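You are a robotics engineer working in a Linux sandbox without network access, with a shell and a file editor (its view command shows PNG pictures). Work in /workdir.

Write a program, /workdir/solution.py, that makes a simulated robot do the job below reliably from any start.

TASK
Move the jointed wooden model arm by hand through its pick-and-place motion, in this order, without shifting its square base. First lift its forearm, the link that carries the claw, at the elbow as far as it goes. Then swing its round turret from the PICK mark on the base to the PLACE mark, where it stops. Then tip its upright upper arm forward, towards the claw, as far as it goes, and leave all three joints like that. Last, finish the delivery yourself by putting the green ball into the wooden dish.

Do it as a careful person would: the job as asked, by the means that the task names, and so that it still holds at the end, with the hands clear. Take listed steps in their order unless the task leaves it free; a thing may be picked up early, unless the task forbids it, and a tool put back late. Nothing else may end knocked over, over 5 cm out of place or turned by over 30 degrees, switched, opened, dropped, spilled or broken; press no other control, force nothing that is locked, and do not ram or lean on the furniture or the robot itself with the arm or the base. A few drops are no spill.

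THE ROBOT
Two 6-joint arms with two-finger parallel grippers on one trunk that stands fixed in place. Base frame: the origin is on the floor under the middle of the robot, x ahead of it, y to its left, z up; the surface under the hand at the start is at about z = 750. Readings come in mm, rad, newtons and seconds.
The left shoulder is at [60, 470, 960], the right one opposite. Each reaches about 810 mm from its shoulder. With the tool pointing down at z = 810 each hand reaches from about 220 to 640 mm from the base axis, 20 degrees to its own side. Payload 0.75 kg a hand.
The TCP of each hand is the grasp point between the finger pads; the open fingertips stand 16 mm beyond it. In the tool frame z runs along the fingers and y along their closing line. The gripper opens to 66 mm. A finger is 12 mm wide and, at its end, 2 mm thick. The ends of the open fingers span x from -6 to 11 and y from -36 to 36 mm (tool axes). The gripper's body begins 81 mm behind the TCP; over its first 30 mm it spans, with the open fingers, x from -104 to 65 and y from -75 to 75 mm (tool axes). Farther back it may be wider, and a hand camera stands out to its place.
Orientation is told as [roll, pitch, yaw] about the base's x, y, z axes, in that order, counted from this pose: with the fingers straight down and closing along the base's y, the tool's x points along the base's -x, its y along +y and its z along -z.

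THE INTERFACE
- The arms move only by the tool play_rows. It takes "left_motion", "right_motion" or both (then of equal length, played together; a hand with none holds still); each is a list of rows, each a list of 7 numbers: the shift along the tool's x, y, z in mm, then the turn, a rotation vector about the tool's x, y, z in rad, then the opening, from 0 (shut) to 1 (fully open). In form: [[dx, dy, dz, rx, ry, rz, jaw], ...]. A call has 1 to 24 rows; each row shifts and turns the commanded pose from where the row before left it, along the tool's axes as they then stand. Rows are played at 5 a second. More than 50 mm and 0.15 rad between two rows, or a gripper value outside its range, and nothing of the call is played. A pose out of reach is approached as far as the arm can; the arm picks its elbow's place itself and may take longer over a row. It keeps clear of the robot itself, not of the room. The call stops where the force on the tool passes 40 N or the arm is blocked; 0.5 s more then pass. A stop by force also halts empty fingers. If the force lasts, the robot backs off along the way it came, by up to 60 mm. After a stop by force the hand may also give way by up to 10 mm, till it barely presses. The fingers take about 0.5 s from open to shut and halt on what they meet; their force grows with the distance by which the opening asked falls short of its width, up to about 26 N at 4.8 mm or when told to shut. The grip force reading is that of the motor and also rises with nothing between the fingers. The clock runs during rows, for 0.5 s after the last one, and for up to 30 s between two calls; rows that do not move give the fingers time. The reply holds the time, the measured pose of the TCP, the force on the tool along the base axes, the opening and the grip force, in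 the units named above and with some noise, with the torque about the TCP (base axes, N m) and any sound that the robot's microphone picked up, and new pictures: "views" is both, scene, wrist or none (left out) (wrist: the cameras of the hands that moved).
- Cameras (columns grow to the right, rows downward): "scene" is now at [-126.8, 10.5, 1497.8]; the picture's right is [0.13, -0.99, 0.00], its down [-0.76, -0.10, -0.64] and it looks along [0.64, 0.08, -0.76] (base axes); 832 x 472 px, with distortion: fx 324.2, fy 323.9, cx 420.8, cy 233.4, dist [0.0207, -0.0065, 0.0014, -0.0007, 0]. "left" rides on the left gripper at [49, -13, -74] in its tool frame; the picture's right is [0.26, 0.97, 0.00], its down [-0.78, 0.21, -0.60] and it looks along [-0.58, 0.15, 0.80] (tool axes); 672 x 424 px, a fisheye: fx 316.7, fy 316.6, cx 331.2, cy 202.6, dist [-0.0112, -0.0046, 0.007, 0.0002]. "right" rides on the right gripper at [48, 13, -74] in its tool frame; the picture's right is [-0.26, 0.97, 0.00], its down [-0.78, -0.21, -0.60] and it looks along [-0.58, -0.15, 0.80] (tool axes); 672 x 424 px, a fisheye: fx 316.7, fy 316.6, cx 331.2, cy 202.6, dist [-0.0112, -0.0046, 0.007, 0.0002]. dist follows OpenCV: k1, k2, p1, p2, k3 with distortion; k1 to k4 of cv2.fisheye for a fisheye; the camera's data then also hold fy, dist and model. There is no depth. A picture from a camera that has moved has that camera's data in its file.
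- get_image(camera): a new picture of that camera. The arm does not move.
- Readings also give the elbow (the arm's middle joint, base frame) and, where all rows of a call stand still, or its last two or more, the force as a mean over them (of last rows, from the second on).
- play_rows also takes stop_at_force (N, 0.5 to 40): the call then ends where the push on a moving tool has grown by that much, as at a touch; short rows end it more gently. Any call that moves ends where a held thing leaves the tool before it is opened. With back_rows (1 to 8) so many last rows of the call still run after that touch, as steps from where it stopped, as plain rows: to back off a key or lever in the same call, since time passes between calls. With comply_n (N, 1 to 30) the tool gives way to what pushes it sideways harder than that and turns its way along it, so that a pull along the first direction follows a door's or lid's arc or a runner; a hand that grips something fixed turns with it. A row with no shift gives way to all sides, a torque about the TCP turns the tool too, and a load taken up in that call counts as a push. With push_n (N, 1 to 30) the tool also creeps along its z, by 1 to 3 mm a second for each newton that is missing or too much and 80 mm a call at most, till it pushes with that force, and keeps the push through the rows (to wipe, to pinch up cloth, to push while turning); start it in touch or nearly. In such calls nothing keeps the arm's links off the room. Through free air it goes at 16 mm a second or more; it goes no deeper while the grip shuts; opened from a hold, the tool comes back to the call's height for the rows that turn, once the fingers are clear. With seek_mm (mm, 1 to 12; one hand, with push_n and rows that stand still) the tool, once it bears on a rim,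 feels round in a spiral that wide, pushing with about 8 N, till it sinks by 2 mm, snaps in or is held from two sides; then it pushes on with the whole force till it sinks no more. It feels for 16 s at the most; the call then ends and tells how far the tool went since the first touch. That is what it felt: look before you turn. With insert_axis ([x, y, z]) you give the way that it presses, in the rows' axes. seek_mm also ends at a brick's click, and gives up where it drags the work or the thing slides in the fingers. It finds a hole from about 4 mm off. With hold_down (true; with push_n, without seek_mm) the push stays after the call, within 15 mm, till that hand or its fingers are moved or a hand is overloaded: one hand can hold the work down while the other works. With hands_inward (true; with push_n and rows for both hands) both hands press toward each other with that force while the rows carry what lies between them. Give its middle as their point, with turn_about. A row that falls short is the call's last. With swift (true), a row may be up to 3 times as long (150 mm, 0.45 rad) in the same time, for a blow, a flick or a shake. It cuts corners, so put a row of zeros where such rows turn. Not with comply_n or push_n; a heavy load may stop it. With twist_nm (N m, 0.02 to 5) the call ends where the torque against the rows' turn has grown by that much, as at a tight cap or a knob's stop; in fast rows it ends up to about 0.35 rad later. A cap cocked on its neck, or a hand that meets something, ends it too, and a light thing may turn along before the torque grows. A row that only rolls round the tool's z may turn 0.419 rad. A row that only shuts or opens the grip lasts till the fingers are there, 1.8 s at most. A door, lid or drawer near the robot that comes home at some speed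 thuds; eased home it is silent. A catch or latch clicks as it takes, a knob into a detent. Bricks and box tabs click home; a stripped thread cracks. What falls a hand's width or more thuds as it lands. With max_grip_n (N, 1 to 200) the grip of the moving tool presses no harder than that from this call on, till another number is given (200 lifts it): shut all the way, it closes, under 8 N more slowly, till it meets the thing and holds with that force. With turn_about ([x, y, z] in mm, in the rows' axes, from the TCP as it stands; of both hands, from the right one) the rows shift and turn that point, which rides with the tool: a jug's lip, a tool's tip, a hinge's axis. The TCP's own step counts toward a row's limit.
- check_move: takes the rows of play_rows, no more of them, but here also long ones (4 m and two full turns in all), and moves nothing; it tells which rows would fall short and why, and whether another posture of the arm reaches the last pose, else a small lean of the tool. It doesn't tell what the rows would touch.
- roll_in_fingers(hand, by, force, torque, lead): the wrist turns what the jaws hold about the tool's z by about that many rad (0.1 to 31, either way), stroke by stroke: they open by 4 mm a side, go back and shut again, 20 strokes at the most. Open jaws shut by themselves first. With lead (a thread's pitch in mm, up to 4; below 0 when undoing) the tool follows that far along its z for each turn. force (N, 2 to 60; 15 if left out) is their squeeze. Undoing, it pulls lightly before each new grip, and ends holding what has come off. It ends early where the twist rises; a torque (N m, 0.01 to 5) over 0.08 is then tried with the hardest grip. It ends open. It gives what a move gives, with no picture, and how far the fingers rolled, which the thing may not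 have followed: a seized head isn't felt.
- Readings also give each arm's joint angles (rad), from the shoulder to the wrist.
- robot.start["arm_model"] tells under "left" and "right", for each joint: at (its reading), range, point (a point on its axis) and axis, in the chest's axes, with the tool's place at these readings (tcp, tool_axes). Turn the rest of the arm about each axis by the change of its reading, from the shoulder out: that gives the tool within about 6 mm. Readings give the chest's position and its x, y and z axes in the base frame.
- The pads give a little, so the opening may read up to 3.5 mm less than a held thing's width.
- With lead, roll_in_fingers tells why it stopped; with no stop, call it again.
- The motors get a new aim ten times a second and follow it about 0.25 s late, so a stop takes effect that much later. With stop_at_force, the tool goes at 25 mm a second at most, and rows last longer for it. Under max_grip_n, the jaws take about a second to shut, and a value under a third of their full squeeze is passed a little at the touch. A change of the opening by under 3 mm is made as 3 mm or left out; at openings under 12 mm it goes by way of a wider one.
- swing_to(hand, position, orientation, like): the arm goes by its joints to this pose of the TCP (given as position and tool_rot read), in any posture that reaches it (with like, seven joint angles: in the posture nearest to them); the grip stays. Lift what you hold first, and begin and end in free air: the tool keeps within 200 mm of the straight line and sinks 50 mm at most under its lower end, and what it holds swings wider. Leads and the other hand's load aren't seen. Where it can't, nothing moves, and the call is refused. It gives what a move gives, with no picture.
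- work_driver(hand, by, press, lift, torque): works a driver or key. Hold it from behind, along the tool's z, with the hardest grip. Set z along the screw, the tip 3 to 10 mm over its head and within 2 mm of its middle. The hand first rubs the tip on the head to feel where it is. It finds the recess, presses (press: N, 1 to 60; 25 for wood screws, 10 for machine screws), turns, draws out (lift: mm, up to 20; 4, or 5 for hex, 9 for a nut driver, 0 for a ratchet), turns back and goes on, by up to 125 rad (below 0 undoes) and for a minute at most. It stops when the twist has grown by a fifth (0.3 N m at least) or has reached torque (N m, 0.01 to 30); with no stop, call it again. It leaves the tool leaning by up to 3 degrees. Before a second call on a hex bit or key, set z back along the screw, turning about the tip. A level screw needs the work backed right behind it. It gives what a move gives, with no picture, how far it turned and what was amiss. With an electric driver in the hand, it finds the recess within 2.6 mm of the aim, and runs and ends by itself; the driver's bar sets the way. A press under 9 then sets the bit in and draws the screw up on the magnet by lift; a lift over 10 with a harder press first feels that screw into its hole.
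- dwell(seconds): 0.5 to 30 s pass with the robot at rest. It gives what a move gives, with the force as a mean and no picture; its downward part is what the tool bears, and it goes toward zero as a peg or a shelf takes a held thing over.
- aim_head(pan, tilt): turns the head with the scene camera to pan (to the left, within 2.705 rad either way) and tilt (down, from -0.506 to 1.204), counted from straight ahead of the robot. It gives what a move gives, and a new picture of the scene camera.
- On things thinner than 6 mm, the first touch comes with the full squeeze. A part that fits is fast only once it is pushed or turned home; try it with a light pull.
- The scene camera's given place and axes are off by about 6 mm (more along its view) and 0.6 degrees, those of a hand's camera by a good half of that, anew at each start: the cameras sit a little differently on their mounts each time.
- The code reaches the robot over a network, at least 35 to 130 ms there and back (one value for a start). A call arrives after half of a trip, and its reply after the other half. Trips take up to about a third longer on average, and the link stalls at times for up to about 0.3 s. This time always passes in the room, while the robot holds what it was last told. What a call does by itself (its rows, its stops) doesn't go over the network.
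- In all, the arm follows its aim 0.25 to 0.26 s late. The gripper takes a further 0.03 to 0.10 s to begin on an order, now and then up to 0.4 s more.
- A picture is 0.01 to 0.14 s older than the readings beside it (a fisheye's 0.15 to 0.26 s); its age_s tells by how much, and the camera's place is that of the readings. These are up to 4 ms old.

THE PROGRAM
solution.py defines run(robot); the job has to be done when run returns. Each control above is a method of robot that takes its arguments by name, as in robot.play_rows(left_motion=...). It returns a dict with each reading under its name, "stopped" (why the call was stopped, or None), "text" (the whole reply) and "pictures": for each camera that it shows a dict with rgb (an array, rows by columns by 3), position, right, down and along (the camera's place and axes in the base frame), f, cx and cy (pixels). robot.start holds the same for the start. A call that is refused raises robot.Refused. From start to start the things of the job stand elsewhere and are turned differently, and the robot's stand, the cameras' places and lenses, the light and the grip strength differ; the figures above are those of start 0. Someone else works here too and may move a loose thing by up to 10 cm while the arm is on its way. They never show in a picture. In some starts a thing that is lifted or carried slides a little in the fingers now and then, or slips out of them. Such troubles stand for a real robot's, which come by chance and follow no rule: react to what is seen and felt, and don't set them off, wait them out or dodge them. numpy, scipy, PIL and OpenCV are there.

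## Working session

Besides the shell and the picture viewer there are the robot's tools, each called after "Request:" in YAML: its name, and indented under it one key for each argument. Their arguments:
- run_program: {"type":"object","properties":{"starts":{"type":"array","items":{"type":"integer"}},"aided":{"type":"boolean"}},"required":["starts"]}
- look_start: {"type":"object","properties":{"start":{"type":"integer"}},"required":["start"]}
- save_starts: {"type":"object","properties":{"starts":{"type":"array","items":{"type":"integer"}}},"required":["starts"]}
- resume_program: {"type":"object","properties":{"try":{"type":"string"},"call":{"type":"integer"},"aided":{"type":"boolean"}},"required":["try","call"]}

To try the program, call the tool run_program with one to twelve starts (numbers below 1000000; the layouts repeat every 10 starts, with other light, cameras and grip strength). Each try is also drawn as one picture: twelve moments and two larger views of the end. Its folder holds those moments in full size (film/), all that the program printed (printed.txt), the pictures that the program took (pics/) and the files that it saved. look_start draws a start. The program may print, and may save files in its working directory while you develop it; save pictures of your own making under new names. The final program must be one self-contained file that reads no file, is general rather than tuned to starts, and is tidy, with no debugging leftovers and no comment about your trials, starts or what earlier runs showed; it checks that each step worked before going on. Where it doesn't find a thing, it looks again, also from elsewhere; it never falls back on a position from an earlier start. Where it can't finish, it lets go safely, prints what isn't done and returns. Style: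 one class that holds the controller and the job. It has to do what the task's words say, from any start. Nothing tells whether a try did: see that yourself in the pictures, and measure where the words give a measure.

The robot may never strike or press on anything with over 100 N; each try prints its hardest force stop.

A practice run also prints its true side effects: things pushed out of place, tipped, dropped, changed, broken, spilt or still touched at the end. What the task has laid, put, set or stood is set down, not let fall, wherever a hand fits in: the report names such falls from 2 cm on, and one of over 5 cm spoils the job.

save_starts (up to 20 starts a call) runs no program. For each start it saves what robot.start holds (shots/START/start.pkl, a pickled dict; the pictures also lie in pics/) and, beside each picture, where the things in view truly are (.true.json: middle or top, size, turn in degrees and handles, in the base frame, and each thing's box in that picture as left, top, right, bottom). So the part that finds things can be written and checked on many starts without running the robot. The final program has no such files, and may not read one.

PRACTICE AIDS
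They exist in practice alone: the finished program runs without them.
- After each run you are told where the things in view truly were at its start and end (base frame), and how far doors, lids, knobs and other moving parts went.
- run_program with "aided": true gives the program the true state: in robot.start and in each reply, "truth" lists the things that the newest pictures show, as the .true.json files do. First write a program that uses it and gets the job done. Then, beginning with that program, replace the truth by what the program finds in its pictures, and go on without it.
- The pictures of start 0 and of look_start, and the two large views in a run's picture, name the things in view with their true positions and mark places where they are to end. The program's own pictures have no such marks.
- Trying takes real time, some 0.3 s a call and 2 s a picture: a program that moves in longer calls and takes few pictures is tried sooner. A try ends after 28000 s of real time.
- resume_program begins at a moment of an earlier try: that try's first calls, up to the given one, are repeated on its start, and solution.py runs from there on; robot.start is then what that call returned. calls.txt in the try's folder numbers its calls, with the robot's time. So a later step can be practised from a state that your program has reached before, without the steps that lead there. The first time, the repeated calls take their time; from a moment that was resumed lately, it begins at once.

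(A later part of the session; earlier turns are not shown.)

```bash
cd /workdir; python3 -c "
import json,glob
for s in range(20):
    T={}
    for f in glob.glob(f'shots/{s}/pics/*.true.json'):
        d=json.load(open(f))
        for t in (d if isinstance(d,list) else d['things']):
            T[t['name']]={k:v for k,v in t.items() if k not in('name','box')}
    print('---',s)
    if s<11:
      for k in sorted(T): print('  ',k,T[k])
"
```

```text
--- 0
   blue claw tab {'centre': [575.0, 2.0, 952.0], 'handles': [[595.0, 33.0, 981.0]], 'moves': 'turns', 'axis': [0.0, 0.68, -0.73], 'pivot': [570.0, 0.0, 949.0], 'now': -6.0, 'shut_open': [-6.0, 16.0]}
   green ball {'centre': [577.0, -131.0, 766.0], 'size': [33.0, 33.0, 33.0], 'yaw': 47.0, 'tilt': 0, 'foot_top_z': [750.0, 783.0]}
   green ball seat {'centre': [550.0, -80.0, 752.0], 'size': [23.0, 23.0, 4.0], 'yaw': -90.0, 'tilt': 0, 'foot_top_z': [750.0, 754.0]}
   lamp shade {'centre': [576.0, -254.0, 1127.0], 'handles': [[567.0, -233.0, 1155.0]], 'moves': 'turns', 'axis': [-0.93, -0.37, 0.0], 'pivot': [561.0, -217.0, 1177.0], 'now': -0.0, 'shut_open': [0.0, -35.0]}
   lower wing nut {'centre': [567.0, 160.0, 830.0], 'handles': [[564.0, 160.0, 830.0]], 'moves': 'turns', 'axis': [1.0, 0.0, 0.0], 'pivot': [571.0, 160.0, 830.0], 'now': 0.0, 'shut_open': [0.0, -180.0]}
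   upper wing nut {'centre': [573.0, 150.0, 939.0], 'handles': [[570.0, 150.0, 939.0]], 'moves': 'turns', 'axis': [1.0, 0.0, 0.0], 'pivot': [577.0, 150.0, 939.0], 'now': -0.0, 'shut_open': [0.0, -180.0]}
   wooden dish {'centre': [436.0, -261.0, 765.0], 'size': [104.0, 104.0, 29.0], 'yaw': 152.0, 'tilt': 0, 'foot_top_z': [750.0, 779.0]}
   wooden forearm {'centre': [593.0, 46.0, 946.0], 'handles': [[590.0, 79.0, 948.0]], 'moves': 'turns', 'axis': [-1.0, 0.0, 0.0], 'pivot': [590.0, 150.0, 939.0], 'now': 21.9, 'shut_open': [0.0, 50.0]}
   wooden turret {'centre': [590.0, 163.0, 791.0], 'handles': [[590.0, 194.0, 806.0]], 'moves': 'turns', 'axis': [0.0, 0.0, -1.0], 'pivot': [590.0, 160.0, 777.0], 'now': 0.0, 'shut_open': [0.0, 90.0]}
   wooden upper arm {'centre': [590.0, 155.0, 884.0], 'handles': [[590.0, 154.0, 895.0]], 'moves': 'turns', 'axis': [-1.0, 0.0, 0.0], 'pivot': [590.0, 160.0, 830.0], 'now': 25.0, 'shut_open': [0.0, 25.0]}
--- 1
   blue claw tab {'centre': [575.0, -47.0, 952.0], 'handles': [[595.0, -17.0, 981.0]], 'moves': 'turns', 'axis': [0.0, 0.68, -0.73], 'pivot': [570.0, -50.0, 949.0], 'now': -6.0, 'shut_open': [-6.0, 16.0]}
   green ball {'centre': [545.0, -239.0, 766.0], 'size': [33.0, 33.0, 33.0], 'yaw': 172.0, 'tilt': 0, 'foot_top_z': [750.0, 783.0]}
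   green ball seat {'centre': [550.0, -130.0, 752.0], 'size': [23.0, 23.0, 4.0], 'yaw': -90.0, 'tilt': 0, 'foot_top_z': [750.0, 754.0]}
   lamp shade {'centre': [576.0, -304.0, 1127.0], 'handles': [[567.0, -283.0, 1155.0]], 'moves': 'turns', 'axis': [-0.93, -0.37, 0.0], 'pivot': [561.0, -267.0, 1177.0], 'now': -0.0, 'shut_open': [0.0, -35.0]}
   lower wing nut {'centre': [567.0, 110.0, 830.0], 'handles': [[563.0, 110.0, 830.0]], 'moves': 'turns', 'axis': [1.0, 0.0, 0.0], 'pivot': [570.0, 110.0, 830.0], 'now': 0.0, 'shut_open': [0.0, -180.0]}
   upper wing nut {'centre': [573.0, 100.0, 939.0], 'handles': [[570.0, 100.0, 939.0]], 'moves': 'turns', 'axis': [1.0, 0.0, 0.0], 'pivot': [577.0, 100.0, 939.0], 'now': -0.0, 'shut_open': [0.0, -180.0]}
   wooden arm {'centre': [590.0, 110.0, 762.0], 'size': [200.0, 200.0, 24.0], 'yaw': -90.0, 'tilt': 0, 'foot_top_z': [750.0, 774.0]}
   wooden dish {'centre': [340.0, -179.0, 765.0], 'size': [104.0, 104.0, 29.0], 'yaw': -176.0, 'tilt': 0, 'foot_top_z': [750.0, 779.0]}
   wooden forearm {'centre': [593.0, -4.0, 946.0], 'handles': [[590.0, 29.0, 948.0]], 'moves': 'turns', 'axis': [-1.0, 0.0, 0.0], 'pivot': [590.0, 100.0, 939.0], 'now': 21.9, 'shut_open': [0.0, 50.0]}
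   wooden turret {'centre': [590.0, 113.0, 791.0], 'handles': [[590.0, 144.0, 806.0]], 'moves': 'turns', 'axis': [0.0, 0.0, -1.0], 'pivot': [590.0, 110.0, 777.0], 'now': 0.0, 'shut_open': [0.0, 90.0]}
   wooden upper arm {'centre': [590.0, 105.0, 884.0], 'handles': [[590.0, 104.0, 895.0]], 'moves': 'turns', 'axis': [-1.0, 0.0, 0.0], 'pivot': [590.0, 110.0, 830.0], 'now': 25.0, 'shut_open': [0.0, 25.0]}
--- 2
   blue claw tab {'centre': [575.0, 52.0, 952.0], 'handles': [[595.0, 83.0, 981.0]], 'moves': 'turns', 'axis': [0.0, 0.68, -0.73], 'pivot': [570.0, 50.0, 949.0], 'now': -6.0, 'shut_open': [-6.0, 16.0]}
   green ball {'centre': [568.0, -74.0, 766.0], 'size': [33.0, 33.0, 33.0], 'yaw': 162.0, 'tilt': 0, 'foot_top_z': [750.0, 783.0]}
   green ball seat {'centre': [550.0, -30.0, 752.0], 'size': [23.0, 23.0, 4.0], 'yaw': -90.0, 'tilt': 0, 'foot_top_z': [750.0, 754.0]}
   lamp shade {'centre': [576.0, -204.0, 1127.0], 'handles': [[567.0, -183.0, 1155.0]], 'moves': 'turns', 'axis': [-0.93, -0.37, 0.0], 'pivot': [561.0, -167.0, 1177.0], 'now': -0.0, 'shut_open': [0.0, -35.0]}
   upper wing nut {'centre': [573.0, 200.0, 939.0], 'handles': [[570.0, 200.0, 939.0]], 'moves': 'turns', 'axis': [1.0, 0.0, 0.0], 'pivot': [577.0, 200.0, 939.0], 'now': -0.0, 'shut_open': [0.0, -180.0]}
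   wooden dish {'centre': [485.0, -181.0, 765.0], 'size': [104.0, 104.0, 29.0], 'yaw': 50.0, 'tilt': 0, 'foot_top_z': [750.0, 779.0]}
   wooden forearm {'centre': [593.0, 96.0, 946.0], 'handles': [[590.0, 129.0, 948.0]], 'moves': 'turns', 'axis': [-1.0, 0.0, 0.0], 'pivot': [590.0, 200.0, 939.0], 'now': 21.9, 'shut_open': [0.0, 50.0]}
   wooden turret {'centre': [590.0, 213.0, 791.0], 'handles': [[590.0, 244.0, 806.0]], 'moves': 'turns', 'axis': [0.0, 0.0, -1.0], 'pivot': [590.0, 210.0, 777.0], 'now': 0.0, 'shut_open': [0.0, 90.0]}
   wooden upper arm {'centre': [590.0, 205.0, 884.0], 'handles': [[590.0, 204.0, 895.0]], 'moves': 'turns', 'axis': [-1.0, 0.0, 0.0], 'pivot': [590.0, 210.0, 830.0], 'now': 25.0, 'shut_open': [0.0, 25.0]}
--- 3
   blue claw tab {'centre': [575.0, -47.0, 952.0], 'handles': [[595.0, -17.0, 981.0]], 'moves': 'turns', 'axis': [0.0, 0.68, -0.73], 'pivot': [570.0, -50.0, 949.0], 'now': -6.0, 'shut_open': [-6.0, 16.0]}
   green ball {'centre': [562.0, -44.0, 766.0], 'size': [33.0, 33.0, 33.0], 'yaw': 119.0, 'tilt': 0, 'foot_top_z': [750.0, 783.0]}
   green ball seat {'centre': [550.0, -130.0, 752.0], 'size': [23.0, 23.0, 4.0], 'yaw': -90.0, 'tilt': 0, 'foot_top_z': [750.0, 754.0]}
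   lamp shade {'centre': [576.0, -304.0, 1127.0], 'handles': [[567.0, -283.0, 1155.0]], 'moves': 'turns', 'axis': [-0.93, -0.37, 0.0], 'pivot': [561.0, -267.0, 1177.0], 'now': -0.0, 'shut_open': [0.0, -35.0]}
   upper wing nut {'centre': [573.0, 100.0, 939.0], 'handles': [[570.0, 100.0, 939.0]], 'moves': 'turns', 'axis': [1.0, 0.0, 0.0], 'pivot': [577.0, 100.0, 939.0], 'now': -0.0, 'shut_open': [0.0, -180.0]}
   wooden dish {'centre': [381.0, -174.0, 765.0], 'size': [104.0, 104.0, 29.0], 'yaw': 91.0, 'tilt': 0, 'foot_top_z': [750.0, 779.0]}
   wooden forearm {'centre': [593.0, -4.0, 946.0], 'handles': [[590.0, 29.0, 948.0]], 'moves': 'turns', 'axis': [-1.0, 0.0, 0.0], 'pivot': [590.0, 100.0, 939.0], 'now': 21.9, 'shut_open': [0.0, 50.0]}
   wooden turret {'centre': [590.0, 113.0, 791.0], 'handles': [[590.0, 144.0, 806.0]], 'moves': 'turns', 'axis': [0.0, 0.0, -1.0], 'pivot': [590.0, 110.0, 777.0], 'now': 0.0, 'shut_open': [0.0, 90.0]}
   wooden upper arm {'centre': [590.0, 105.0, 884.0], 'handles': [[590.0, 104.0, 895.0]], 'moves': 'turns', 'axis': [-1.0, 0.0, 0.0], 'pivot': [590.0, 110.0, 830.0], 'now': 25.0, 'shut_open': [0.0, 25.0]}
--- 4
   blue claw tab {'centre': [525.0, 3.0, 952.0], 'handles': [[545.0, 33.0, 981.0]], 'moves': 'turns', 'axis': [0.0, 0.68, -0.73], 'pivot': [520.0, 0.0, 949.0], 'now': -6.0, 'shut_open': [-6.0, 16.0]}
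   cardboard chute {'centre': [555.0, -706.0, 792.0], 'size': [105.0, 88.0, 78.0], 'yaw': -90.0, 'tilt': 0, 'foot_top_z': [753.0, 831.0]}
   computer mouse {'centre': [610.0, -875.0, 766.0], 'size': [56.0, 100.0, 33.0], 'yaw': -98.0, 'tilt': 0, 'foot_top_z': [750.0, 783.0]}
   duct tape roll {'centre': [682.0, -694.0, 777.0], 'size': [96.0, 96.0, 48.0], 'yaw': -90.0, 'tilt': 0, 'foot_top_z': [753.0, 801.0]}
   green ball {'centre': [536.0, -43.0, 766.0], 'size': [33.0, 33.0, 33.0], 'yaw': 37.0, 'tilt': 0, 'foot_top_z': [750.0, 783.0]}
   lamp shade {'centre': [564.0, -351.0, 1126.0], 'handles': [[551.0, -333.0, 1155.0]], 'moves': 'turns', 'axis': [-0.8, -0.6, 0.0], 'pivot': [540.0, -319.0, 1177.0], 'now': -1.2, 'shut_open': [0.0, -35.0]}
   lower wing nut {'centre': [517.0, 160.0, 830.0], 'handles': [[513.0, 160.0, 830.0]], 'moves': 'turns', 'axis': [1.0, 0.0, 0.0], 'pivot': [520.0, 160.0, 830.0], 'now': 0.0, 'shut_open': [0.0, -180.0]}
   upper wing nut {'centre': [523.0, 150.0, 939.0], 'handles': [[520.0, 150.0, 939.0]], 'moves': 'turns', 'axis': [1.0, 0.0, 0.0], 'pivot': [527.0, 150.0, 939.0], 'now': -0.0, 'shut_open': [0.0, -180.0]}
   wooden arm {'centre': [540.0, 160.0, 762.0], 'size': [200.0, 200.0, 24.0], 'yaw': -90.0, 'tilt': 0, 'foot_top_z': [750.0, 774.0]}
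   wooden dish {'top': [415.0, -101.0, 754.0], 'size': [56.0, 56.0], 'yaw': 56.0}
   wooden forearm {'centre': [543.0, 46.0, 946.0], 'handles': [[540.0, 79.0, 948.0]], 'moves': 'turns', 'axis': [-1.0, 0.0, 0.0], 'pivot': [540.0, 150.0, 939.0], 'now': 21.9, 'shut_open': [0.0, 50.0]}
   wooden turret {'centre': [540.0, 163.0, 791.0], 'handles': [[540.0, 194.0, 806.0]], 'moves': 'turns', 'axis': [0.0, 0.0, -1.0], 'pivot': [540.0, 160.0, 777.0], 'now': 0.0, 'shut_open': [0.0, 90.0]}
   wooden upper arm {'centre': [540.0, 155.0, 884.0], 'handles': [[540.0, 154.0, 895.0]], 'moves': 'turns', 'axis': [-1.0, 0.0, 0.0], 'pivot': [540.0, 160.0, 830.0], 'now': 25.0, 'shut_open': [0.0, 25.0]}
--- 5
   blue claw tab {'centre': [525.0, 2.0, 952.0], 'handles': [[545.0, 33.0, 981.0]], 'moves': 'turns', 'axis': [0.0, 0.68, -0.73], 'pivot': [520.0, 0.0, 949.0], 'now': -6.0, 'shut_open': [-6.0, 16.0]}
   cardboard chute {'centre': [555.0, -706.0, 792.0], 'size': [105.0, 88.0, 78.0], 'yaw': -90.0, 'tilt': 0, 'foot_top_z': [753.0, 831.0]}
   computer mouse {'centre': [610.0, -875.0, 766.0], 'size': [56.0, 100.0, 33.0], 'yaw': -98.0, 'tilt': 0, 'foot_top_z': [750.0, 783.0]}
   duct tape roll {'centre': [682.0, -694.0, 777.0], 'size': [96.0, 96.0, 48.0], 'yaw': -90.0, 'tilt': 0, 'foot_top_z': [753.0, 801.0]}
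   green ball {'centre': [516.0, -140.0, 766.0], 'size': [33.0, 33.0, 33.0], 'yaw': -137.0, 'tilt': 0, 'foot_top_z': [750.0, 783.0]}
   lamp shade {'centre': [528.0, -262.0, 1126.0], 'handles': [[519.0, -241.0, 1155.0]], 'moves': 'turns', 'axis': [-0.92, -0.39, 0.0], 'pivot': [512.0, -225.0, 1177.0], 'now': -0.8, 'shut_open': [0.0, -35.0]}
   left mouse button {'centre': [636.0, -865.0, 774.0], 'moves': 'slides', 'axis': [0.0, 0.0, -1.0], 'now': -0.0, 'shut_open': [0.0, 1.0]}
   lower wing nut {'centre': [517.0, 160.0, 830.0], 'handles': [[514.0, 160.0, 830.0]], 'moves': 'turns', 'axis': [1.0, 0.0, 0.0], 'pivot': [521.0, 160.0, 830.0], 'now': 0.0, 'shut_open': [0.0, -180.0]}
   upper wing nut {'centre': [523.0, 150.0, 939.0], 'handles': [[520.0, 150.0, 939.0]], 'moves': 'turns', 'axis': [1.0, 0.0, 0.0], 'pivot': [527.0, 150.0, 939.0], 'now': -0.0, 'shut_open': [0.0, -180.0]}
   wooden arm {'centre': [540.0, 160.0, 762.0], 'size': [200.0, 200.0, 24.0], 'yaw': -90.0, 'tilt': 0, 'foot_top_z': [750.0, 774.0]}
   wooden dish {'top': [371.0, -205.0, 754.0], 'size': [56.0, 56.0], 'yaw': -47.0}
   wooden forearm {'centre': [543.0, 46.0, 946.0], 'handles': [[540.0, 79.0, 948.0]], 'moves': 'turns', 'axis': [-1.0, 0.0, 0.0], 'pivot': [540.0, 150.0, 939.0], 'now': 21.9, 'shut_open': [0.0, 50.0]}
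   wooden turret {'centre': [540.0, 163.0, 791.0], 'handles': [[540.0, 194.0, 806.0]], 'moves': 'turns', 'axis': [0.0, 0.0, -1.0], 'pivot': [540.0, 160.0, 777.0], 'now': 0.0, 'shut_open': [0.0, 90.0]}
   wooden upper arm {'centre': [540.0, 155.0, 884.0], 'handles': [[540.0, 154.0, 895.0]], 'moves': 'turns', 'axis': [-1.0, 0.0, 0.0], 'pivot': [540.0, 160.0, 830.0], 'now': 25.0, 'shut_open': [0.0, 25.0]}
--- 6
   blue claw tab {'centre': [475.0, 52.0, 952.0], 'handles': [[495.0, 83.0, 981.0]], 'moves': 'turns', 'axis': [0.0, 0.68, -0.73], 'pivot': [470.0, 50.0, 949.0], 'now': -6.0, 'shut_open': [-6.0, 16.0]}
   green ball {'centre': [453.0, 35.0, 766.0], 'size': [33.0, 33.0, 33.0], 'yaw': 103.0, 'tilt': 0, 'foot_top_z': [750.0, 783.0]}
   green ball seat {'centre': [450.0, -30.0, 752.0], 'size': [23.0, 23.0, 4.0], 'yaw': -90.0, 'tilt': 0, 'foot_top_z': [750.0, 754.0]}
   kitchen scale tare button {'centre': [499.0, 438.0, 769.0], 'handles': [[499.0, 438.0, 771.0]], 'moves': 'slides', 'axis': [0.0, 0.0, -1.0], 'now': -0.0, 'shut_open': [0.0, 2.0]}
   lamp arm {'centre': [643.0, -109.0, 1189.0], 'handles': [[579.0, -129.0, 1185.0]], 'moves': 'turns', 'axis': [-0.3, 0.95, 0.0], 'pivot': [800.0, -60.0, 1200.0], 'now': -0.0, 'shut_open': [0.0, 30.0]}
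   lamp shade {'centre': [476.0, -204.0, 1127.0], 'handles': [[467.0, -183.0, 1155.0]], 'moves': 'turns', 'axis': [-0.93, -0.37, 0.0], 'pivot': [461.0, -167.0, 1177.0], 'now': -0.0, 'shut_open': [0.0, -35.0]}
   lower wing nut {'centre': [467.0, 210.0, 830.0], 'handles': [[464.0, 210.0, 830.0]], 'moves': 'turns', 'axis': [1.0, 0.0, 0.0], 'pivot': [471.0, 210.0, 830.0], 'now': 0.0, 'shut_open': [0.0, -180.0]}
   upper wing nut {'centre': [473.0, 200.0, 939.0], 'handles': [[470.0, 200.0, 939.0]], 'moves': 'turns', 'axis': [1.0, 0.0, 0.0], 'pivot': [477.0, 200.0, 939.0], 'now': -0.0, 'shut_open': [0.0, -180.0]}
   wooden arm {'centre': [490.0, 210.0, 762.0], 'size': [200.0, 200.0, 24.0], 'yaw': -90.0, 'tilt': 0, 'foot_top_z': [750.0, 774.0]}
   wooden dish {'centre': [332.0, -77.0, 765.0], 'size': [104.0, 104.0, 29.0], 'yaw': -70.0, 'tilt': 0, 'foot_top_z': [750.0, 779.0]}
   wooden forearm {'centre': [493.0, 96.0, 946.0], 'handles': [[490.0, 129.0, 948.0]], 'moves': 'turns', 'axis': [-1.0, 0.0, 0.0], 'pivot': [490.0, 200.0, 939.0], 'now': 21.9, 'shut_open': [0.0, 50.0]}
   wooden turret {'centre': [490.0, 213.0, 791.0], 'handles': [[490.0, 244.0, 806.0]], 'moves': 'turns', 'axis': [0.0, 0.0, -1.0], 'pivot': [490.0, 210.0, 777.0], 'now': 0.0, 'shut_open': [0.0, 90.0]}
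   wooden upper arm {'centre': [490.0, 205.0, 884.0], 'handles': [[490.0, 204.0, 895.0]], 'moves': 'turns', 'axis': [-1.0, 0.0, 0.0], 'pivot': [490.0, 210.0, 830.0], 'now': 25.0, 'shut_open': [0.0, 25.0]}
   yellow ball {'centre': [550.0, -30.0, 770.0], 'size': [33.0, 33.0, 33.0], 'yaw': -90.0, 'tilt': 0, 'foot_top_z': [754.0, 787.0]}
   yellow ball seat {'centre': [550.0, -30.0, 752.0], 'size': [23.0, 23.0, 4.0], 'yaw': -70.0, 'tilt': 0, 'foot_top_z': [750.0, 754.0]}
--- 7
   blue claw tab {'centre': [525.0, -47.0, 952.0], 'handles': [[545.0, -17.0, 981.0]], 'moves': 'turns', 'axis': [0.0, 0.68, -0.73], 'pivot': [520.0, -50.0, 949.0], 'now': -6.0, 'shut_open': [-6.0, 16.0]}
   cardboard chute {'centre': [555.0, -756.0, 792.0], 'size': [105.0, 88.0, 78.0], 'yaw': -90.0, 'tilt': 0, 'foot_top_z': [753.0, 831.0]}
   duct tape roll {'centre': [682.0, -744.0, 777.0], 'size': [96.0, 96.0, 48.0], 'yaw': -90.0, 'tilt': 0, 'foot_top_z': [753.0, 801.0]}
   green ball {'centre': [486.0, -44.0, 766.0], 'size': [33.0, 33.0, 33.0], 'yaw': -72.0, 'tilt': 0, 'foot_top_z': [750.0, 783.0]}
   kitchen scale tare button {'centre': [549.0, 338.0, 769.0], 'handles': [[549.0, 338.0, 771.0]], 'moves': 'slides', 'axis': [0.0, 0.0, -1.0], 'now': -0.0, 'shut_open': [0.0, 2.0]}
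   lamp shade {'centre': [526.0, -304.0, 1127.0], 'handles': [[517.0, -283.0, 1155.0]], 'moves': 'turns', 'axis': [-0.93, -0.37, 0.0], 'pivot': [511.0, -267.0, 1177.0], 'now': -0.0, 'shut_open': [0.0, -35.0]}
   lower wing nut {'centre': [517.0, 110.0, 830.0], 'handles': [[513.0, 110.0, 830.0]], 'moves': 'turns', 'axis': [1.0, 0.0, 0.0], 'pivot': [520.0, 110.0, 830.0], 'now': 0.0, 'shut_open': [0.0, -180.0]}
   upper wing nut {'centre': [523.0, 100.0, 939.0], 'handles': [[520.0, 100.0, 939.0]], 'moves': 'turns', 'axis': [1.0, 0.0, 0.0], 'pivot': [527.0, 100.0, 939.0], 'now': -0.0, 'shut_open': [0.0, -180.0]}
   wooden arm {'centre': [540.0, 110.0, 762.0], 'size': [200.0, 200.0, 24.0], 'yaw': -90.0, 'tilt': 0, 'foot_top_z': [750.0, 774.0]}
   wooden dish {'top': [309.0, -212.0, 754.0], 'size': [56.0, 56.0], 'yaw': -51.0}
   wooden forearm {'centre': [543.0, -4.0, 946.0], 'handles': [[540.0, 29.0, 948.0]], 'moves': 'turns', 'axis': [-1.0, 0.0, 0.0], 'pivot': [540.0, 100.0, 939.0], 'now': 21.9, 'shut_open': [0.0, 50.0]}
   wooden turret {'centre': [540.0, 113.0, 791.0], 'handles': [[540.0, 144.0, 806.0]], 'moves': 'turns', 'axis': [0.0, 0.0, -1.0], 'pivot': [540.0, 110.0, 777.0], 'now': 0.0, 'shut_open': [0.0, 90.0]}
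   wooden upper arm {'centre': [540.0, 105.0, 884.0], 'handles': [[540.0, 104.0, 895.0]], 'moves': 'turns', 'axis': [-1.0, 0.0, 0.0], 'pivot': [540.0, 110.0, 830.0], 'now': 25.0, 'shut_open': [0.0, 25.0]}
--- 8
   blue claw tab {'centre': [525.0, 2.0, 952.0], 'handles': [[545.0, 33.0, 981.0]], 'moves': 'turns', 'axis': [0.0, 0.68, -0.73], 'pivot': [520.0, 0.0, 949.0], 'now': -6.0, 'shut_open': [-6.0, 16.0]}
   green ball {'centre': [531.0, -119.0, 766.0], 'size': [33.0, 33.0, 33.0], 'yaw': 94.0, 'tilt': 0, 'foot_top_z': [750.0, 783.0]}
   green ball seat {'centre': [500.0, -80.0, 752.0], 'size': [23.0, 23.0, 4.0], 'yaw': -90.0, 'tilt': 0, 'foot_top_z': [750.0, 754.0]}
   lamp arm {'centre': [693.0, -159.0, 1189.0], 'handles': [[629.0, -179.0, 1185.0]], 'moves': 'turns', 'axis': [-0.3, 0.95, 0.0], 'pivot': [850.0, -110.0, 1200.0], 'now': -0.0, 'shut_open': [0.0, 30.0]}
   lamp shade {'centre': [526.0, -254.0, 1127.0], 'handles': [[517.0, -233.0, 1155.0]], 'moves': 'turns', 'axis': [-0.93, -0.37, 0.0], 'pivot': [511.0, -217.0, 1177.0], 'now': -0.0, 'shut_open': [0.0, -35.0]}
   lower wing nut {'centre': [517.0, 160.0, 830.0], 'handles': [[514.0, 160.0, 830.0]], 'moves': 'turns', 'axis': [1.0, 0.0, 0.0], 'pivot': [521.0, 160.0, 830.0], 'now': 0.0, 'shut_open': [0.0, -180.0]}
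   upper wing nut {'centre': [523.0, 150.0, 939.0], 'handles': [[520.0, 150.0, 939.0]], 'moves': 'turns', 'axis': [1.0, 0.0, 0.0], 'pivot': [527.0, 150.0, 939.0], 'now': -0.0, 'shut_open': [0.0, -180.0]}
   wooden dish {'centre': [392.0, -130.0, 765.0], 'size': [104.0, 104.0, 29.0], 'yaw': 10.0, 'tilt': 0, 'foot_top_z': [750.0, 779.0]}
   wooden forearm {'centre': [543.0, 46.0, 946.0], 'handles': [[540.0, 79.0, 948.0]], 'moves': 'turns', 'axis': [-1.0, 0.0, 0.0], 'pivot': [540.0, 150.0, 939.0], 'now': 21.9, 'shut_open': [0.0, 50.0]}
   wooden turret {'centre': [540.0, 163.0, 791.0], 'handles': [[540.0, 194.0, 806.0]], 'moves': 'turns', 'axis': [0.0, 0.0, -1.0], 'pivot': [540.0, 160.0, 777.0], 'now': 0.0, 'shut_open': [0.0, 90.0]}
   wooden upper arm {'centre': [540.0, 155.0, 884.0], 'handles': [[540.0, 154.0, 895.0]], 'moves': 'turns', 'axis': [-1.0, 0.0, 0.0], 'pivot': [540.0, 160.0, 830.0], 'now': 25.0, 'shut_open': [0.0, 25.0]}
   yellow ball {'centre': [600.0, -80.0, 770.0], 'size': [33.0, 33.0, 33.0], 'yaw': -90.0, 'tilt': 0, 'foot_top_z': [754.0, 787.0]}
--- 9
   blue claw tab {'centre': [525.0, 2.0, 952.0], 'handles': [[545.0, 33.0, 981.0]], 'moves': 'turns', 'axis': [0.0, 0.68, -0.73], 'pivot': [520.0, 0.0, 949.0], 'now': -6.0, 'shut_open': [-6.0, 16.0]}
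   green ball {'centre': [550.0, -31.0, 766.0], 'size': [33.0, 33.0, 33.0], 'yaw': 171.0, 'tilt': 0, 'foot_top_z': [750.0, 783.0]}
   green ball seat {'centre': [500.0, -80.0, 752.0], 'size': [23.0, 23.0, 4.0], 'yaw': -90.0, 'tilt': 0, 'foot_top_z': [750.0, 754.0]}
   kitchen scale tare button {'centre': [549.0, 388.0, 769.0], 'handles': [[549.0, 388.0, 771.0]], 'moves': 'slides', 'axis': [0.0, 0.0, -1.0], 'now': -0.0, 'shut_open': [0.0, 2.0]}
   lamp arm {'centre': [693.0, -159.0, 1189.0], 'handles': [[629.0, -179.0, 1185.0]], 'moves': 'turns', 'axis': [-0.3, 0.95, 0.0], 'pivot': [850.0, -110.0, 1200.0], 'now': -0.0, 'shut_open': [0.0, 30.0]}
   lamp shade {'centre': [526.0, -254.0, 1127.0], 'handles': [[517.0, -233.0, 1155.0]], 'moves': 'turns', 'axis': [-0.93, -0.37, 0.0], 'pivot': [511.0, -217.0, 1177.0], 'now': -0.0, 'shut_open': [0.0, -35.0]}
   lower wing nut {'centre': [517.0, 160.0, 830.0], 'handles': [[514.0, 160.0, 830.0]], 'moves': 'turns', 'axis': [1.0, 0.0, 0.0], 'pivot': [521.0, 160.0, 830.0], 'now': 0.0, 'shut_open': [0.0, -180.0]}
   upper wing nut {'centre': [523.0, 150.0, 939.0], 'handles': [[520.0, 150.0, 939.0]], 'moves': 'turns', 'axis': [1.0, 0.0, 0.0], 'pivot': [527.0, 150.0, 939.0], 'now': -0.0, 'shut_open': [0.0, -180.0]}
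   wooden arm {'centre': [540.0, 160.0, 762.0], 'size': [200.0, 200.0, 24.0], 'yaw': -90.0, 'tilt': 0, 'foot_top_z': [750.0, 774.0]}
   wooden dish {'centre': [356.0, -122.0, 765.0], 'size': [104.0, 104.0, 29.0], 'yaw': -18.0, 'tilt': 0, 'foot_top_z': [750.0, 779.0]}
   wooden forearm {'centre': [543.0, 46.0, 946.0], 'handles': [[540.0, 79.0, 948.0]], 'moves': 'turns', 'axis': [-1.0, 0.0, 0.0], 'pivot': [540.0, 150.0, 939.0], 'now': 21.9, 'shut_open': [0.0, 50.0]}
   wooden turret {'centre': [540.0, 163.0, 791.0], 'handles': [[540.0, 194.0, 806.0]], 'moves': 'turns', 'axis': [0.0, 0.0, -1.0], 'pivot': [540.0, 160.0, 777.0], 'now': 0.0, 'shut_open': [0.0, 90.0]}
   wooden upper arm {'centre': [540.0, 155.0, 884.0], 'handles': [[540.0, 154.0, 895.0]], 'moves': 'turns', 'axis': [-1.0, 0.0, 0.0], 'pivot': [540.0, 160.0, 830.0], 'now': 25.0, 'shut_open': [0.0, 25.0]}
   yellow ball {'centre': [600.0, -80.0, 770.0], 'size': [33.0, 33.0, 33.0], 'yaw': -90.0, 'tilt': 0, 'foot_top_z': [754.0, 787.0]}
--- 10
   blue claw tab {'centre': [575.0, 2.0, 952.0], 'handles': [[595.0, 33.0, 981.0]], 'moves': 'turns', 'axis': [0.0, 0.68, -0.73], 'pivot': [570.0, 0.0, 949.0], 'now': -6.0, 'shut_open': [-6.0, 16.0]}
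   green ball {'centre': [577.0, -131.0, 766.0], 'size': [33.0, 33.0, 33.0], 'yaw': 47.0, 'tilt': 0, 'foot_top_z': [750.0, 783.0]}
   green ball seat {'centre': [550.0, -80.0, 752.0], 'size': [23.0, 23.0, 4.0], 'yaw': -90.0, 'tilt': 0, 'foot_top_z': [750.0, 754.0]}
   lamp shade {'centre': [576.0, -254.0, 1127.0], 'handles': [[567.0, -233.0, 1155.0]], 'moves': 'turns', 'axis': [-0.93, -0.37, 0.0], 'pivot': [561.0, -217.0, 1177.0], 'now': -0.0, 'shut_open': [0.0, -35.0]}
   lower wing nut {'centre': [567.0, 160.0, 830.0], 'handles': [[564.0, 160.0, 830.0]], 'moves': 'turns', 'axis': [1.0, 0.0, 0.0], 'pivot': [571.0, 160.0, 830.0], 'now': 0.0, 'shut_open': [0.0, -180.0]}
   upper wing nut {'centre': [573.0, 150.0, 939.0], 'handles': [[570.0, 150.0, 939.0]], 'moves': 'turns', 'axis': [1.0, 0.0, 0.0], 'pivot': [577.0, 150.0, 939.0], 'now': -0.0, 'shut_open': [0.0, -180.0]}
   wooden dish {'centre': [436.0, -261.0, 765.0], 'size': [104.0, 104.0, 29.0], 'yaw': 152.0, 'tilt': 0, 'foot_top_z': [750.0, 779.0]}
   wooden forearm {'centre': [593.0, 46.0, 946.0], 'handles': [[590.0, 79.0, 948.0]], 'moves': 'turns', 'axis': [-1.0, 0.0, 0.0], 'pivot': [590.0, 150.0, 939.0], 'now': 21.9, 'shut_open': [0.0, 50.0]}
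   wooden turret {'centre': [590.0, 163.0, 791.0], 'handles': [[590.0, 194.0, 806.0]], 'moves': 'turns', 'axis': [0.0, 0.0, -1.0], 'pivot': [590.0, 160.0, 777.0], 'now': 0.0, 'shut_open': [0.0, 90.0]}
   wooden upper arm {'centre': [590.0, 155.0, 884.0], 'handles': [[590.0, 154.0, 895.0]], 'moves': 'turns', 'axis': [-1.0, 0.0, 0.0], 'pivot': [590.0, 160.0, 830.0], 'now': 25.0, 'shut_open': [0.0, 25.0]}
--- 11
--- 12
--- 13
--- 14
--- 15
--- 16
--- 17
--- 18
--- 19
```

```bash
cd /workdir; mkdir -p dev view; cat > dev/mont.py <<'E'
import sys
from PIL import Image
def mont(files,out,cols=2,scale=1.0,crop=None):
    ims=[Image.open(f).convert('RGB') for f in files]
    if crop: ims=[i.crop(crop) for i in ims]
    ims=[i.resize((int(i.width*scale),int(i.height*scale)),Image.LANCZOS) for i in ims]
    w=max(i.width for i in ims);h=max(i.height for i in ims)
    rows=(len(ims)+cols-1)//cols
    M=Image.new('RGB',(w*cols,h*rows))
    for k,i in enumerate(ims): M.paste(i,((k%cols)*w,(k//cols)*h))
    M.save(out)
if __name__=='__main__':
    out=sys.argv[1];cols=int(sys.argv[2]);sc=float(sys.argv[3])
    mont(sys.argv[4:],out,cols,sc)
E
python3 dev/mont.py view/a.png 2 1 shots/{1,2,3,4,5,6}/pics/000_scene.png; python3 dev/mont.py view/b.png 2 1 shots/{7,8,9,10,11,12}/pics/000_scene.png
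python3 -c "
import pickle
for s in range(20):
    d=pickle.load(open(f'shots/{s}/start.pkl','rb'))
    print(s,d['left_position'],d['left_tool_rot'],d['right_position'],d['right_tool_rot'],d['head pan, tilt'],d['chest position'],d['pictures']['scene']['position'],d['pictures']['scene']['f'],d['pictures']['left']['f'],d['pictures']['scene']['rgb'].shape)
"
```

```text
0 [303.4, 182.9, 1118.4] [0.008, 0.007, -0.001] [278.1, -83.4, 1085.7] [-0.012, 0.005, 0.0] [0.129, 0.871] [-0.1, 0.1, 959.9] [-126.8   10.5 1497.8] 324.2 316.7 (472, 832, 3)
1 [313.3, 166.3, 1086.7] [0.009, 0.007, 0.0] [277.7, -82.9, 1086.3] [-0.011, 0.005, 0.002] [0.056, 0.846] [-0.0, 0.0, 960.1] [-124.8    4.5 1499.9] 305.3 316.7 (472, 832, 3)
2 [271.2, 227.6, 1150.3] [0.005, 0.006, -0.002] [287.4, -40.0, 1085.2] [-0.011, 0.005, 0.002] [0.126, 0.717] [0.1, 0.1, 960.0] [-119.    11.1 1510.8] 289.2 316.7 (472, 832, 3)
3 [264.5, 120.1, 1130.4] [0.01, 0.005, 0.0] [271.9, -99.7, 1085.8] [-0.01, 0.005, 0.0] [-0.105, 0.656] [0.1, -0.1, 960.1] [-116.2   -9.6 1516.4] 356.7 316.7 (472, 832, 3)
4 [289.4, 204.7, 1114.8] [0.007, 0.003, 0.0] [370.0, -662.0, 1074.8] [0.017, 0.03, 0.0] [-0.075, 0.895] [-0.0, -0.1, 959.8] [-127.8   -5.9 1495.8] 387.8 316.7 (472, 832, 3)
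5 [311.3, 169.8, 1087.0] [0.009, 0.006, -0.002] [363.4, -672.1, 1072.8] [0.021, 0.029, 0.0] [-0.126, 0.941] [0.1, -0.1, 959.8] [-130.8   -9.6 1492.4] 328.4 316.7 (472, 832, 3)
6 [329.5, 258.6, 1122.1] [0.007, 0.007, 0.0] [289.8, -15.9, 1085.5] [-0.009, 0.004, 0.001] [0.194, 0.784] [-0.0, -0.0, 960.0] [-123.1   16.6 1505.1] 301.1 316.7 (472, 832, 3)
7 [301.1, 187.0, 1087.7] [0.007, 0.005, 0.0] [350.9, -690.2, 1072.4] [0.019, 0.028, 0.0] [-0.443, 0.745] [0.0, -0.0, 959.9] [-128.1  -37.5 1508.3] 295.7 316.7 (472, 832, 3)
8 [288.1, 207.1, 1138.6] [0.009, 0.007, -0.002] [279.5, -76.6, 1085.8] [-0.01, 0.005, 0.0] [0.077, 0.73] [-0.0, -0.1, 960.1] [-119.1    6.7 1509.7] 382.3 316.7 (472, 832, 3)
9 [329.7, 258.3, 1110.2] [0.007, 0.007, -0.002] [285.4, -51.6, 1085.7] [-0.012, 0.007, 0.002] [0.12, 0.782] [-0.1, 0.1, 960.0] [-122.    10.4 1505.2] 333.6 316.7 (472, 832, 3)
10 [311.5, 169.0, 1117.5] [0.009, 0.009, -0.002] [273.6, -97.5, 1086.0] [-0.01, 0.005, 0.0] [-0.201, 0.719] [0.0, -0.1, 960.1] [-120.2  -17.6 1510.6] 337.6 316.7 (472, 832, 3)
11 [260.3, 129.1, 1110.4] [0.01, 0.005, 0.0] [271.5, -102.5, 1086.5] [-0.011, 0.005, 0.002] [-0.194, 0.923] [0.0, 0.1, 960.1] [-130.7  -14.9 1493.6] 340.3 316.7 (472, 832, 3)
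12 [282.7, 213.4, 1138.8] [0.007, 0.009, -0.002] [282.2, -65.9, 1085.5] [-0.011, 0.007, 0.002] [0.222, 0.738] [0.0, -0.0, 960.0] [-121.4   19.3 1509. ] 393.0 316.7 (472, 832, 3)
13 [305.3, 179.9, 1086.7] [0.009, 0.007, 0.0] [272.6, -98.8, 1085.8] [-0.011, 0.005, 0.002] [0.393, 0.815] [0.1, -0.1, 960.1] [-129.5   32.2 1502.4] 301.7 316.7 (472, 832, 3)
14 [297.6, 193.0, 1087.6] [0.008, 0.005, 0.0] [370.0, -662.4, 1074.5] [0.018, 0.03, 0.0] [-0.099, 0.798] [-0.1, 0.0, 960.0] [-122.7   -8.5 1503.8] 299.2 316.7 (472, 832, 3)
15 [336.2, 250.6, 1087.7] [0.005, 0.005, 0.0] [278.7, -79.2, 1085.8] [-0.011, 0.007, 0.0] [-0.087, 0.826] [0.1, -0.1, 960.2] [-123.9   -7.2 1501.5] 347.7 316.7 (472, 832, 3)
16 [323.4, 266.0, 1087.4] [0.007, 0.007, 0.0] [288.9, -26.2, 1085.7] [-0.011, 0.005, 0.002] [0.213, 0.967] [-0.1, -0.1, 960.1] [-133.7   15.8 1490.3] 292.7 316.7 (472, 832, 3)
17 [295.1, 196.9, 1132.4] [0.009, 0.005, 0.0] [278.2, -80.3, 1085.3] [-0.012, 0.007, 0.0] [0.141, 0.96] [-0.1, 0.0, 959.9] [-132.3   10.7 1490.8] 339.1 316.7 (472, 832, 3)
18 [305.0, 180.4, 1086.3] [0.011, 0.007, -0.002] [284.6, -55.7, 1085.9] [-0.012, 0.007, 0.002] [-0.096, 0.686] [0.1, -0.0, 960.2] [-117.4   -8.6 1513.6] 316.9 316.7 (472, 832, 3)
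19 [286.8, 207.9, 1119.1] [0.007, 0.006, -0.001] [285.9, -47.5, 1085.2] [-0.012, 0.007, 0.002] [0.445, 0.878] [-0.0, 0.0, 960.0] [-134.3   34.6 1497.2] 310.5 316.7 (472, 832, 3)
```

View /workdir/view/a.png

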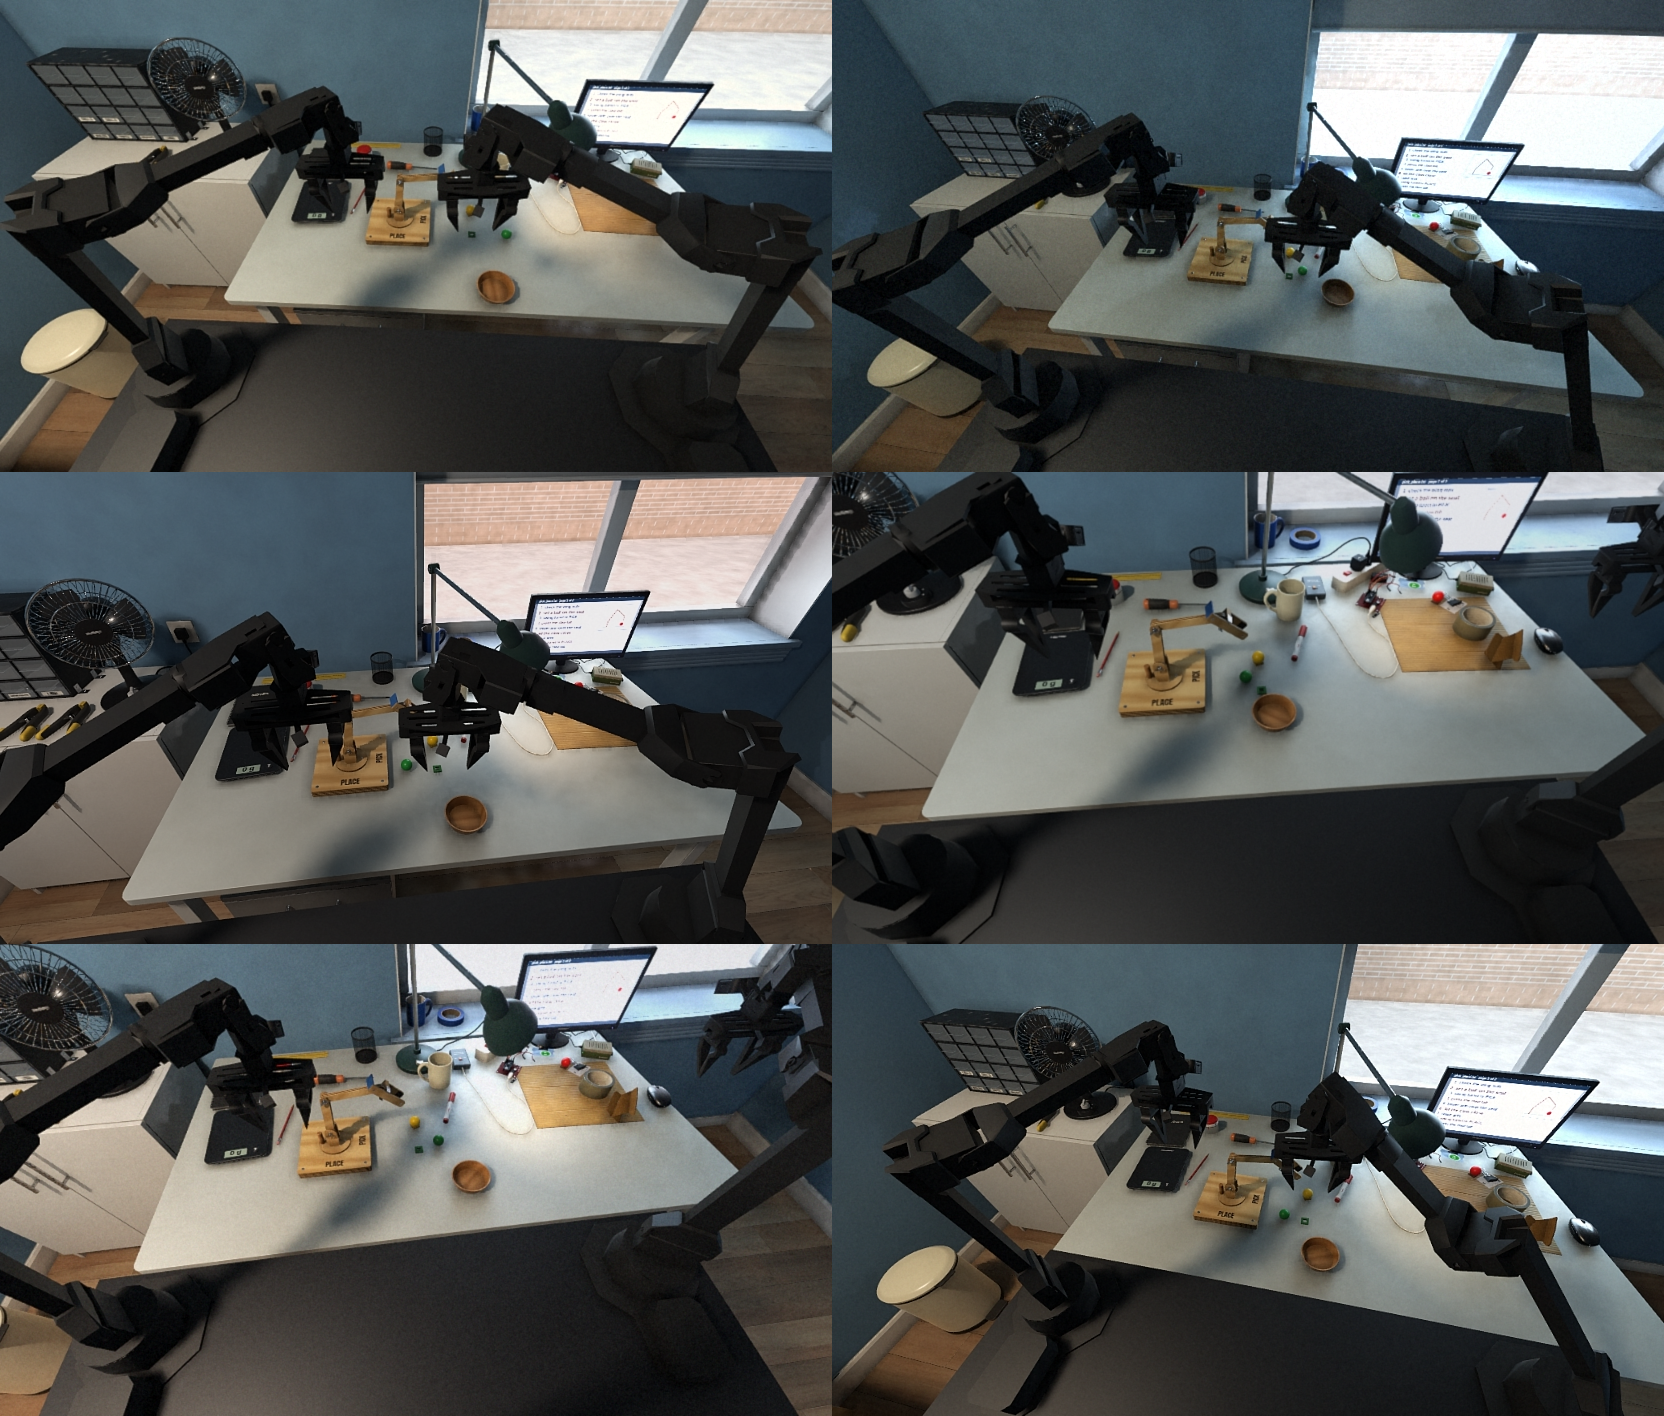

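View /workdir/view/b.png

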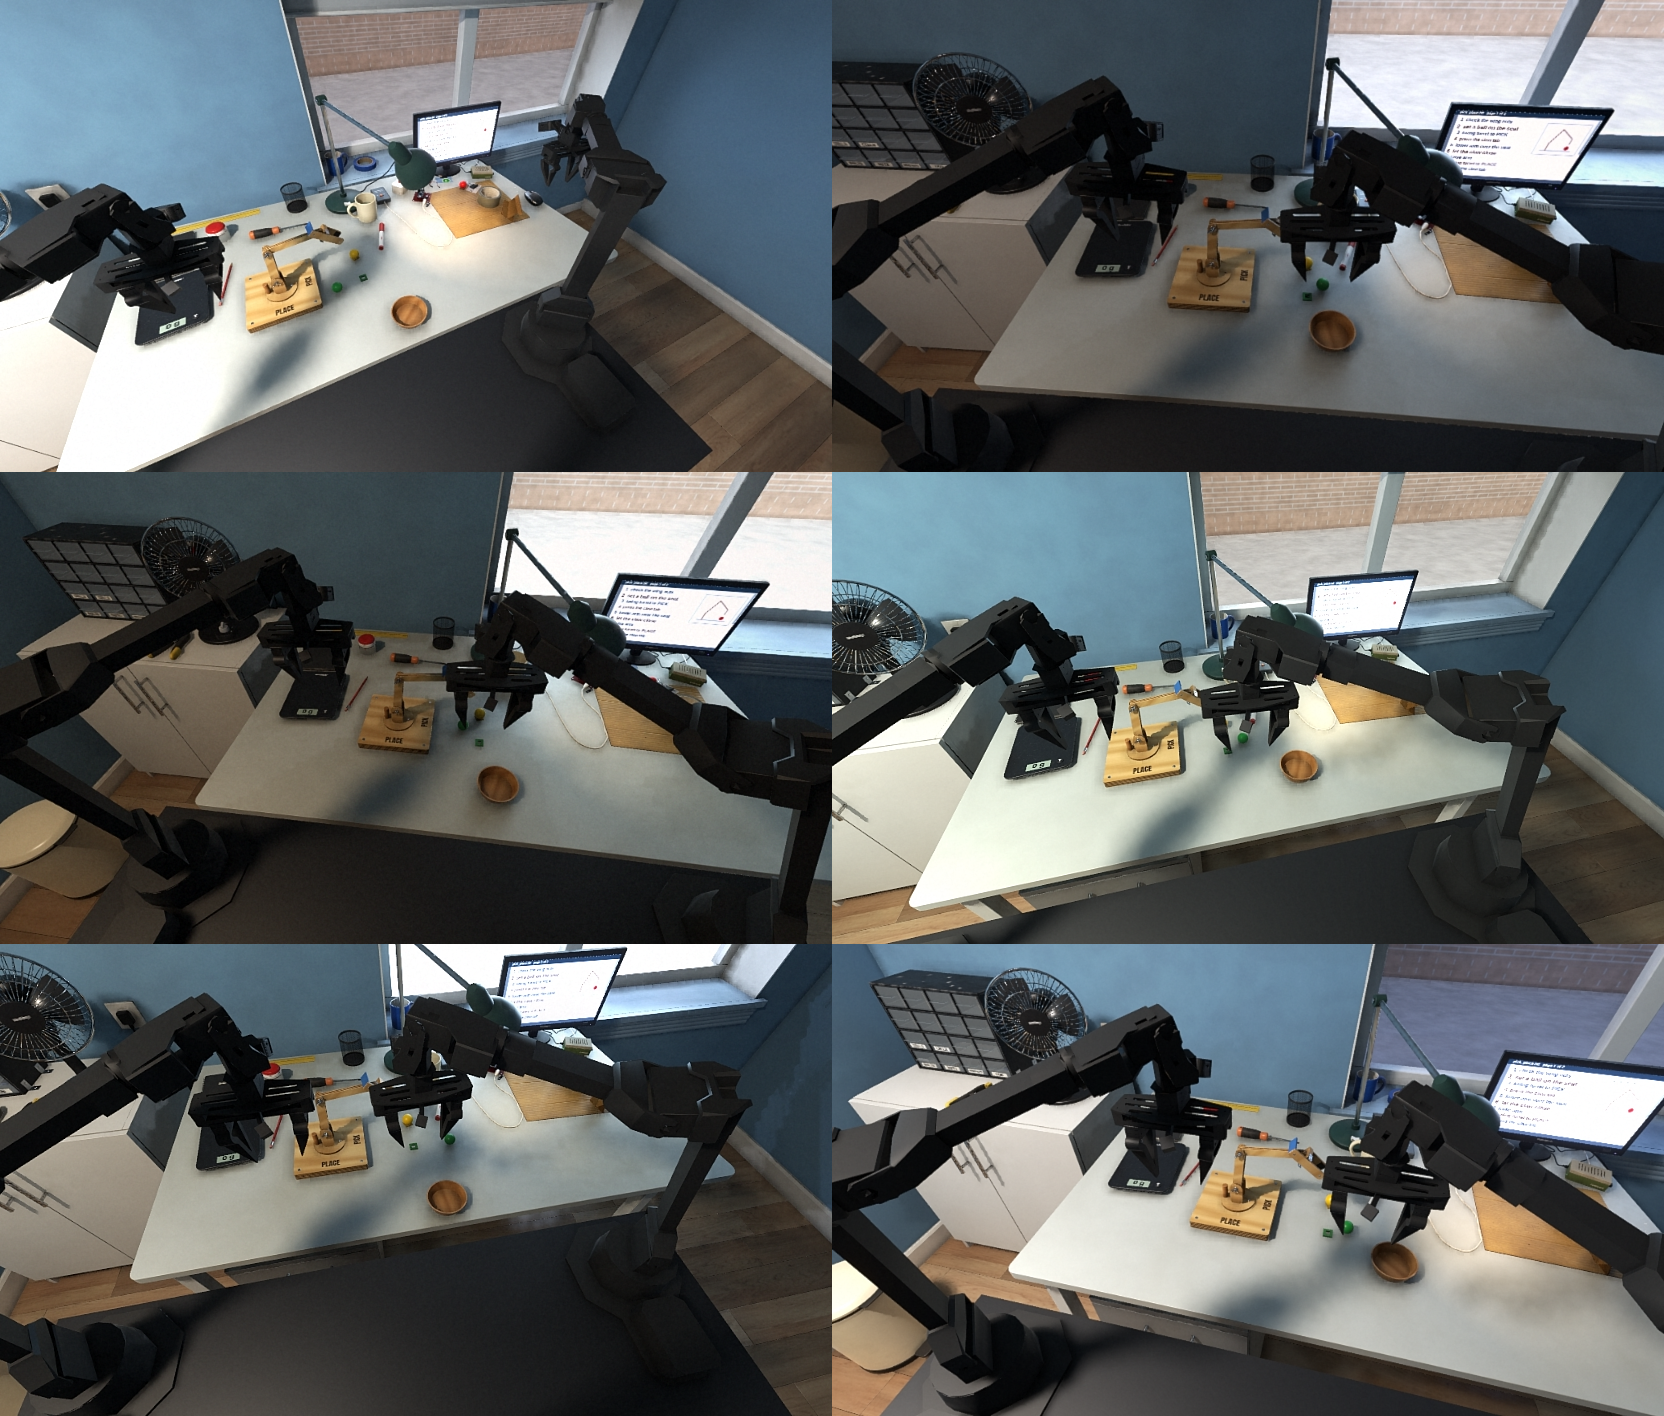

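```bash
cd /workdir; python3 -c "
from PIL import Image
a=Image.open('shots/4/pics/000_scene.png').crop((270,100,490,270)).resize((880,680),Image.LANCZOS)
b=Image.open('shots/6/pics/000_left.png').crop((80,100,400,380)).resize((800,700),Image.LANCZOS)
M=Image.new('RGB',(1680,700));M.paste(a,(0,0));M.paste(b,(880,0));M.save('view/a.png')
"
```

```text
(no output)
```

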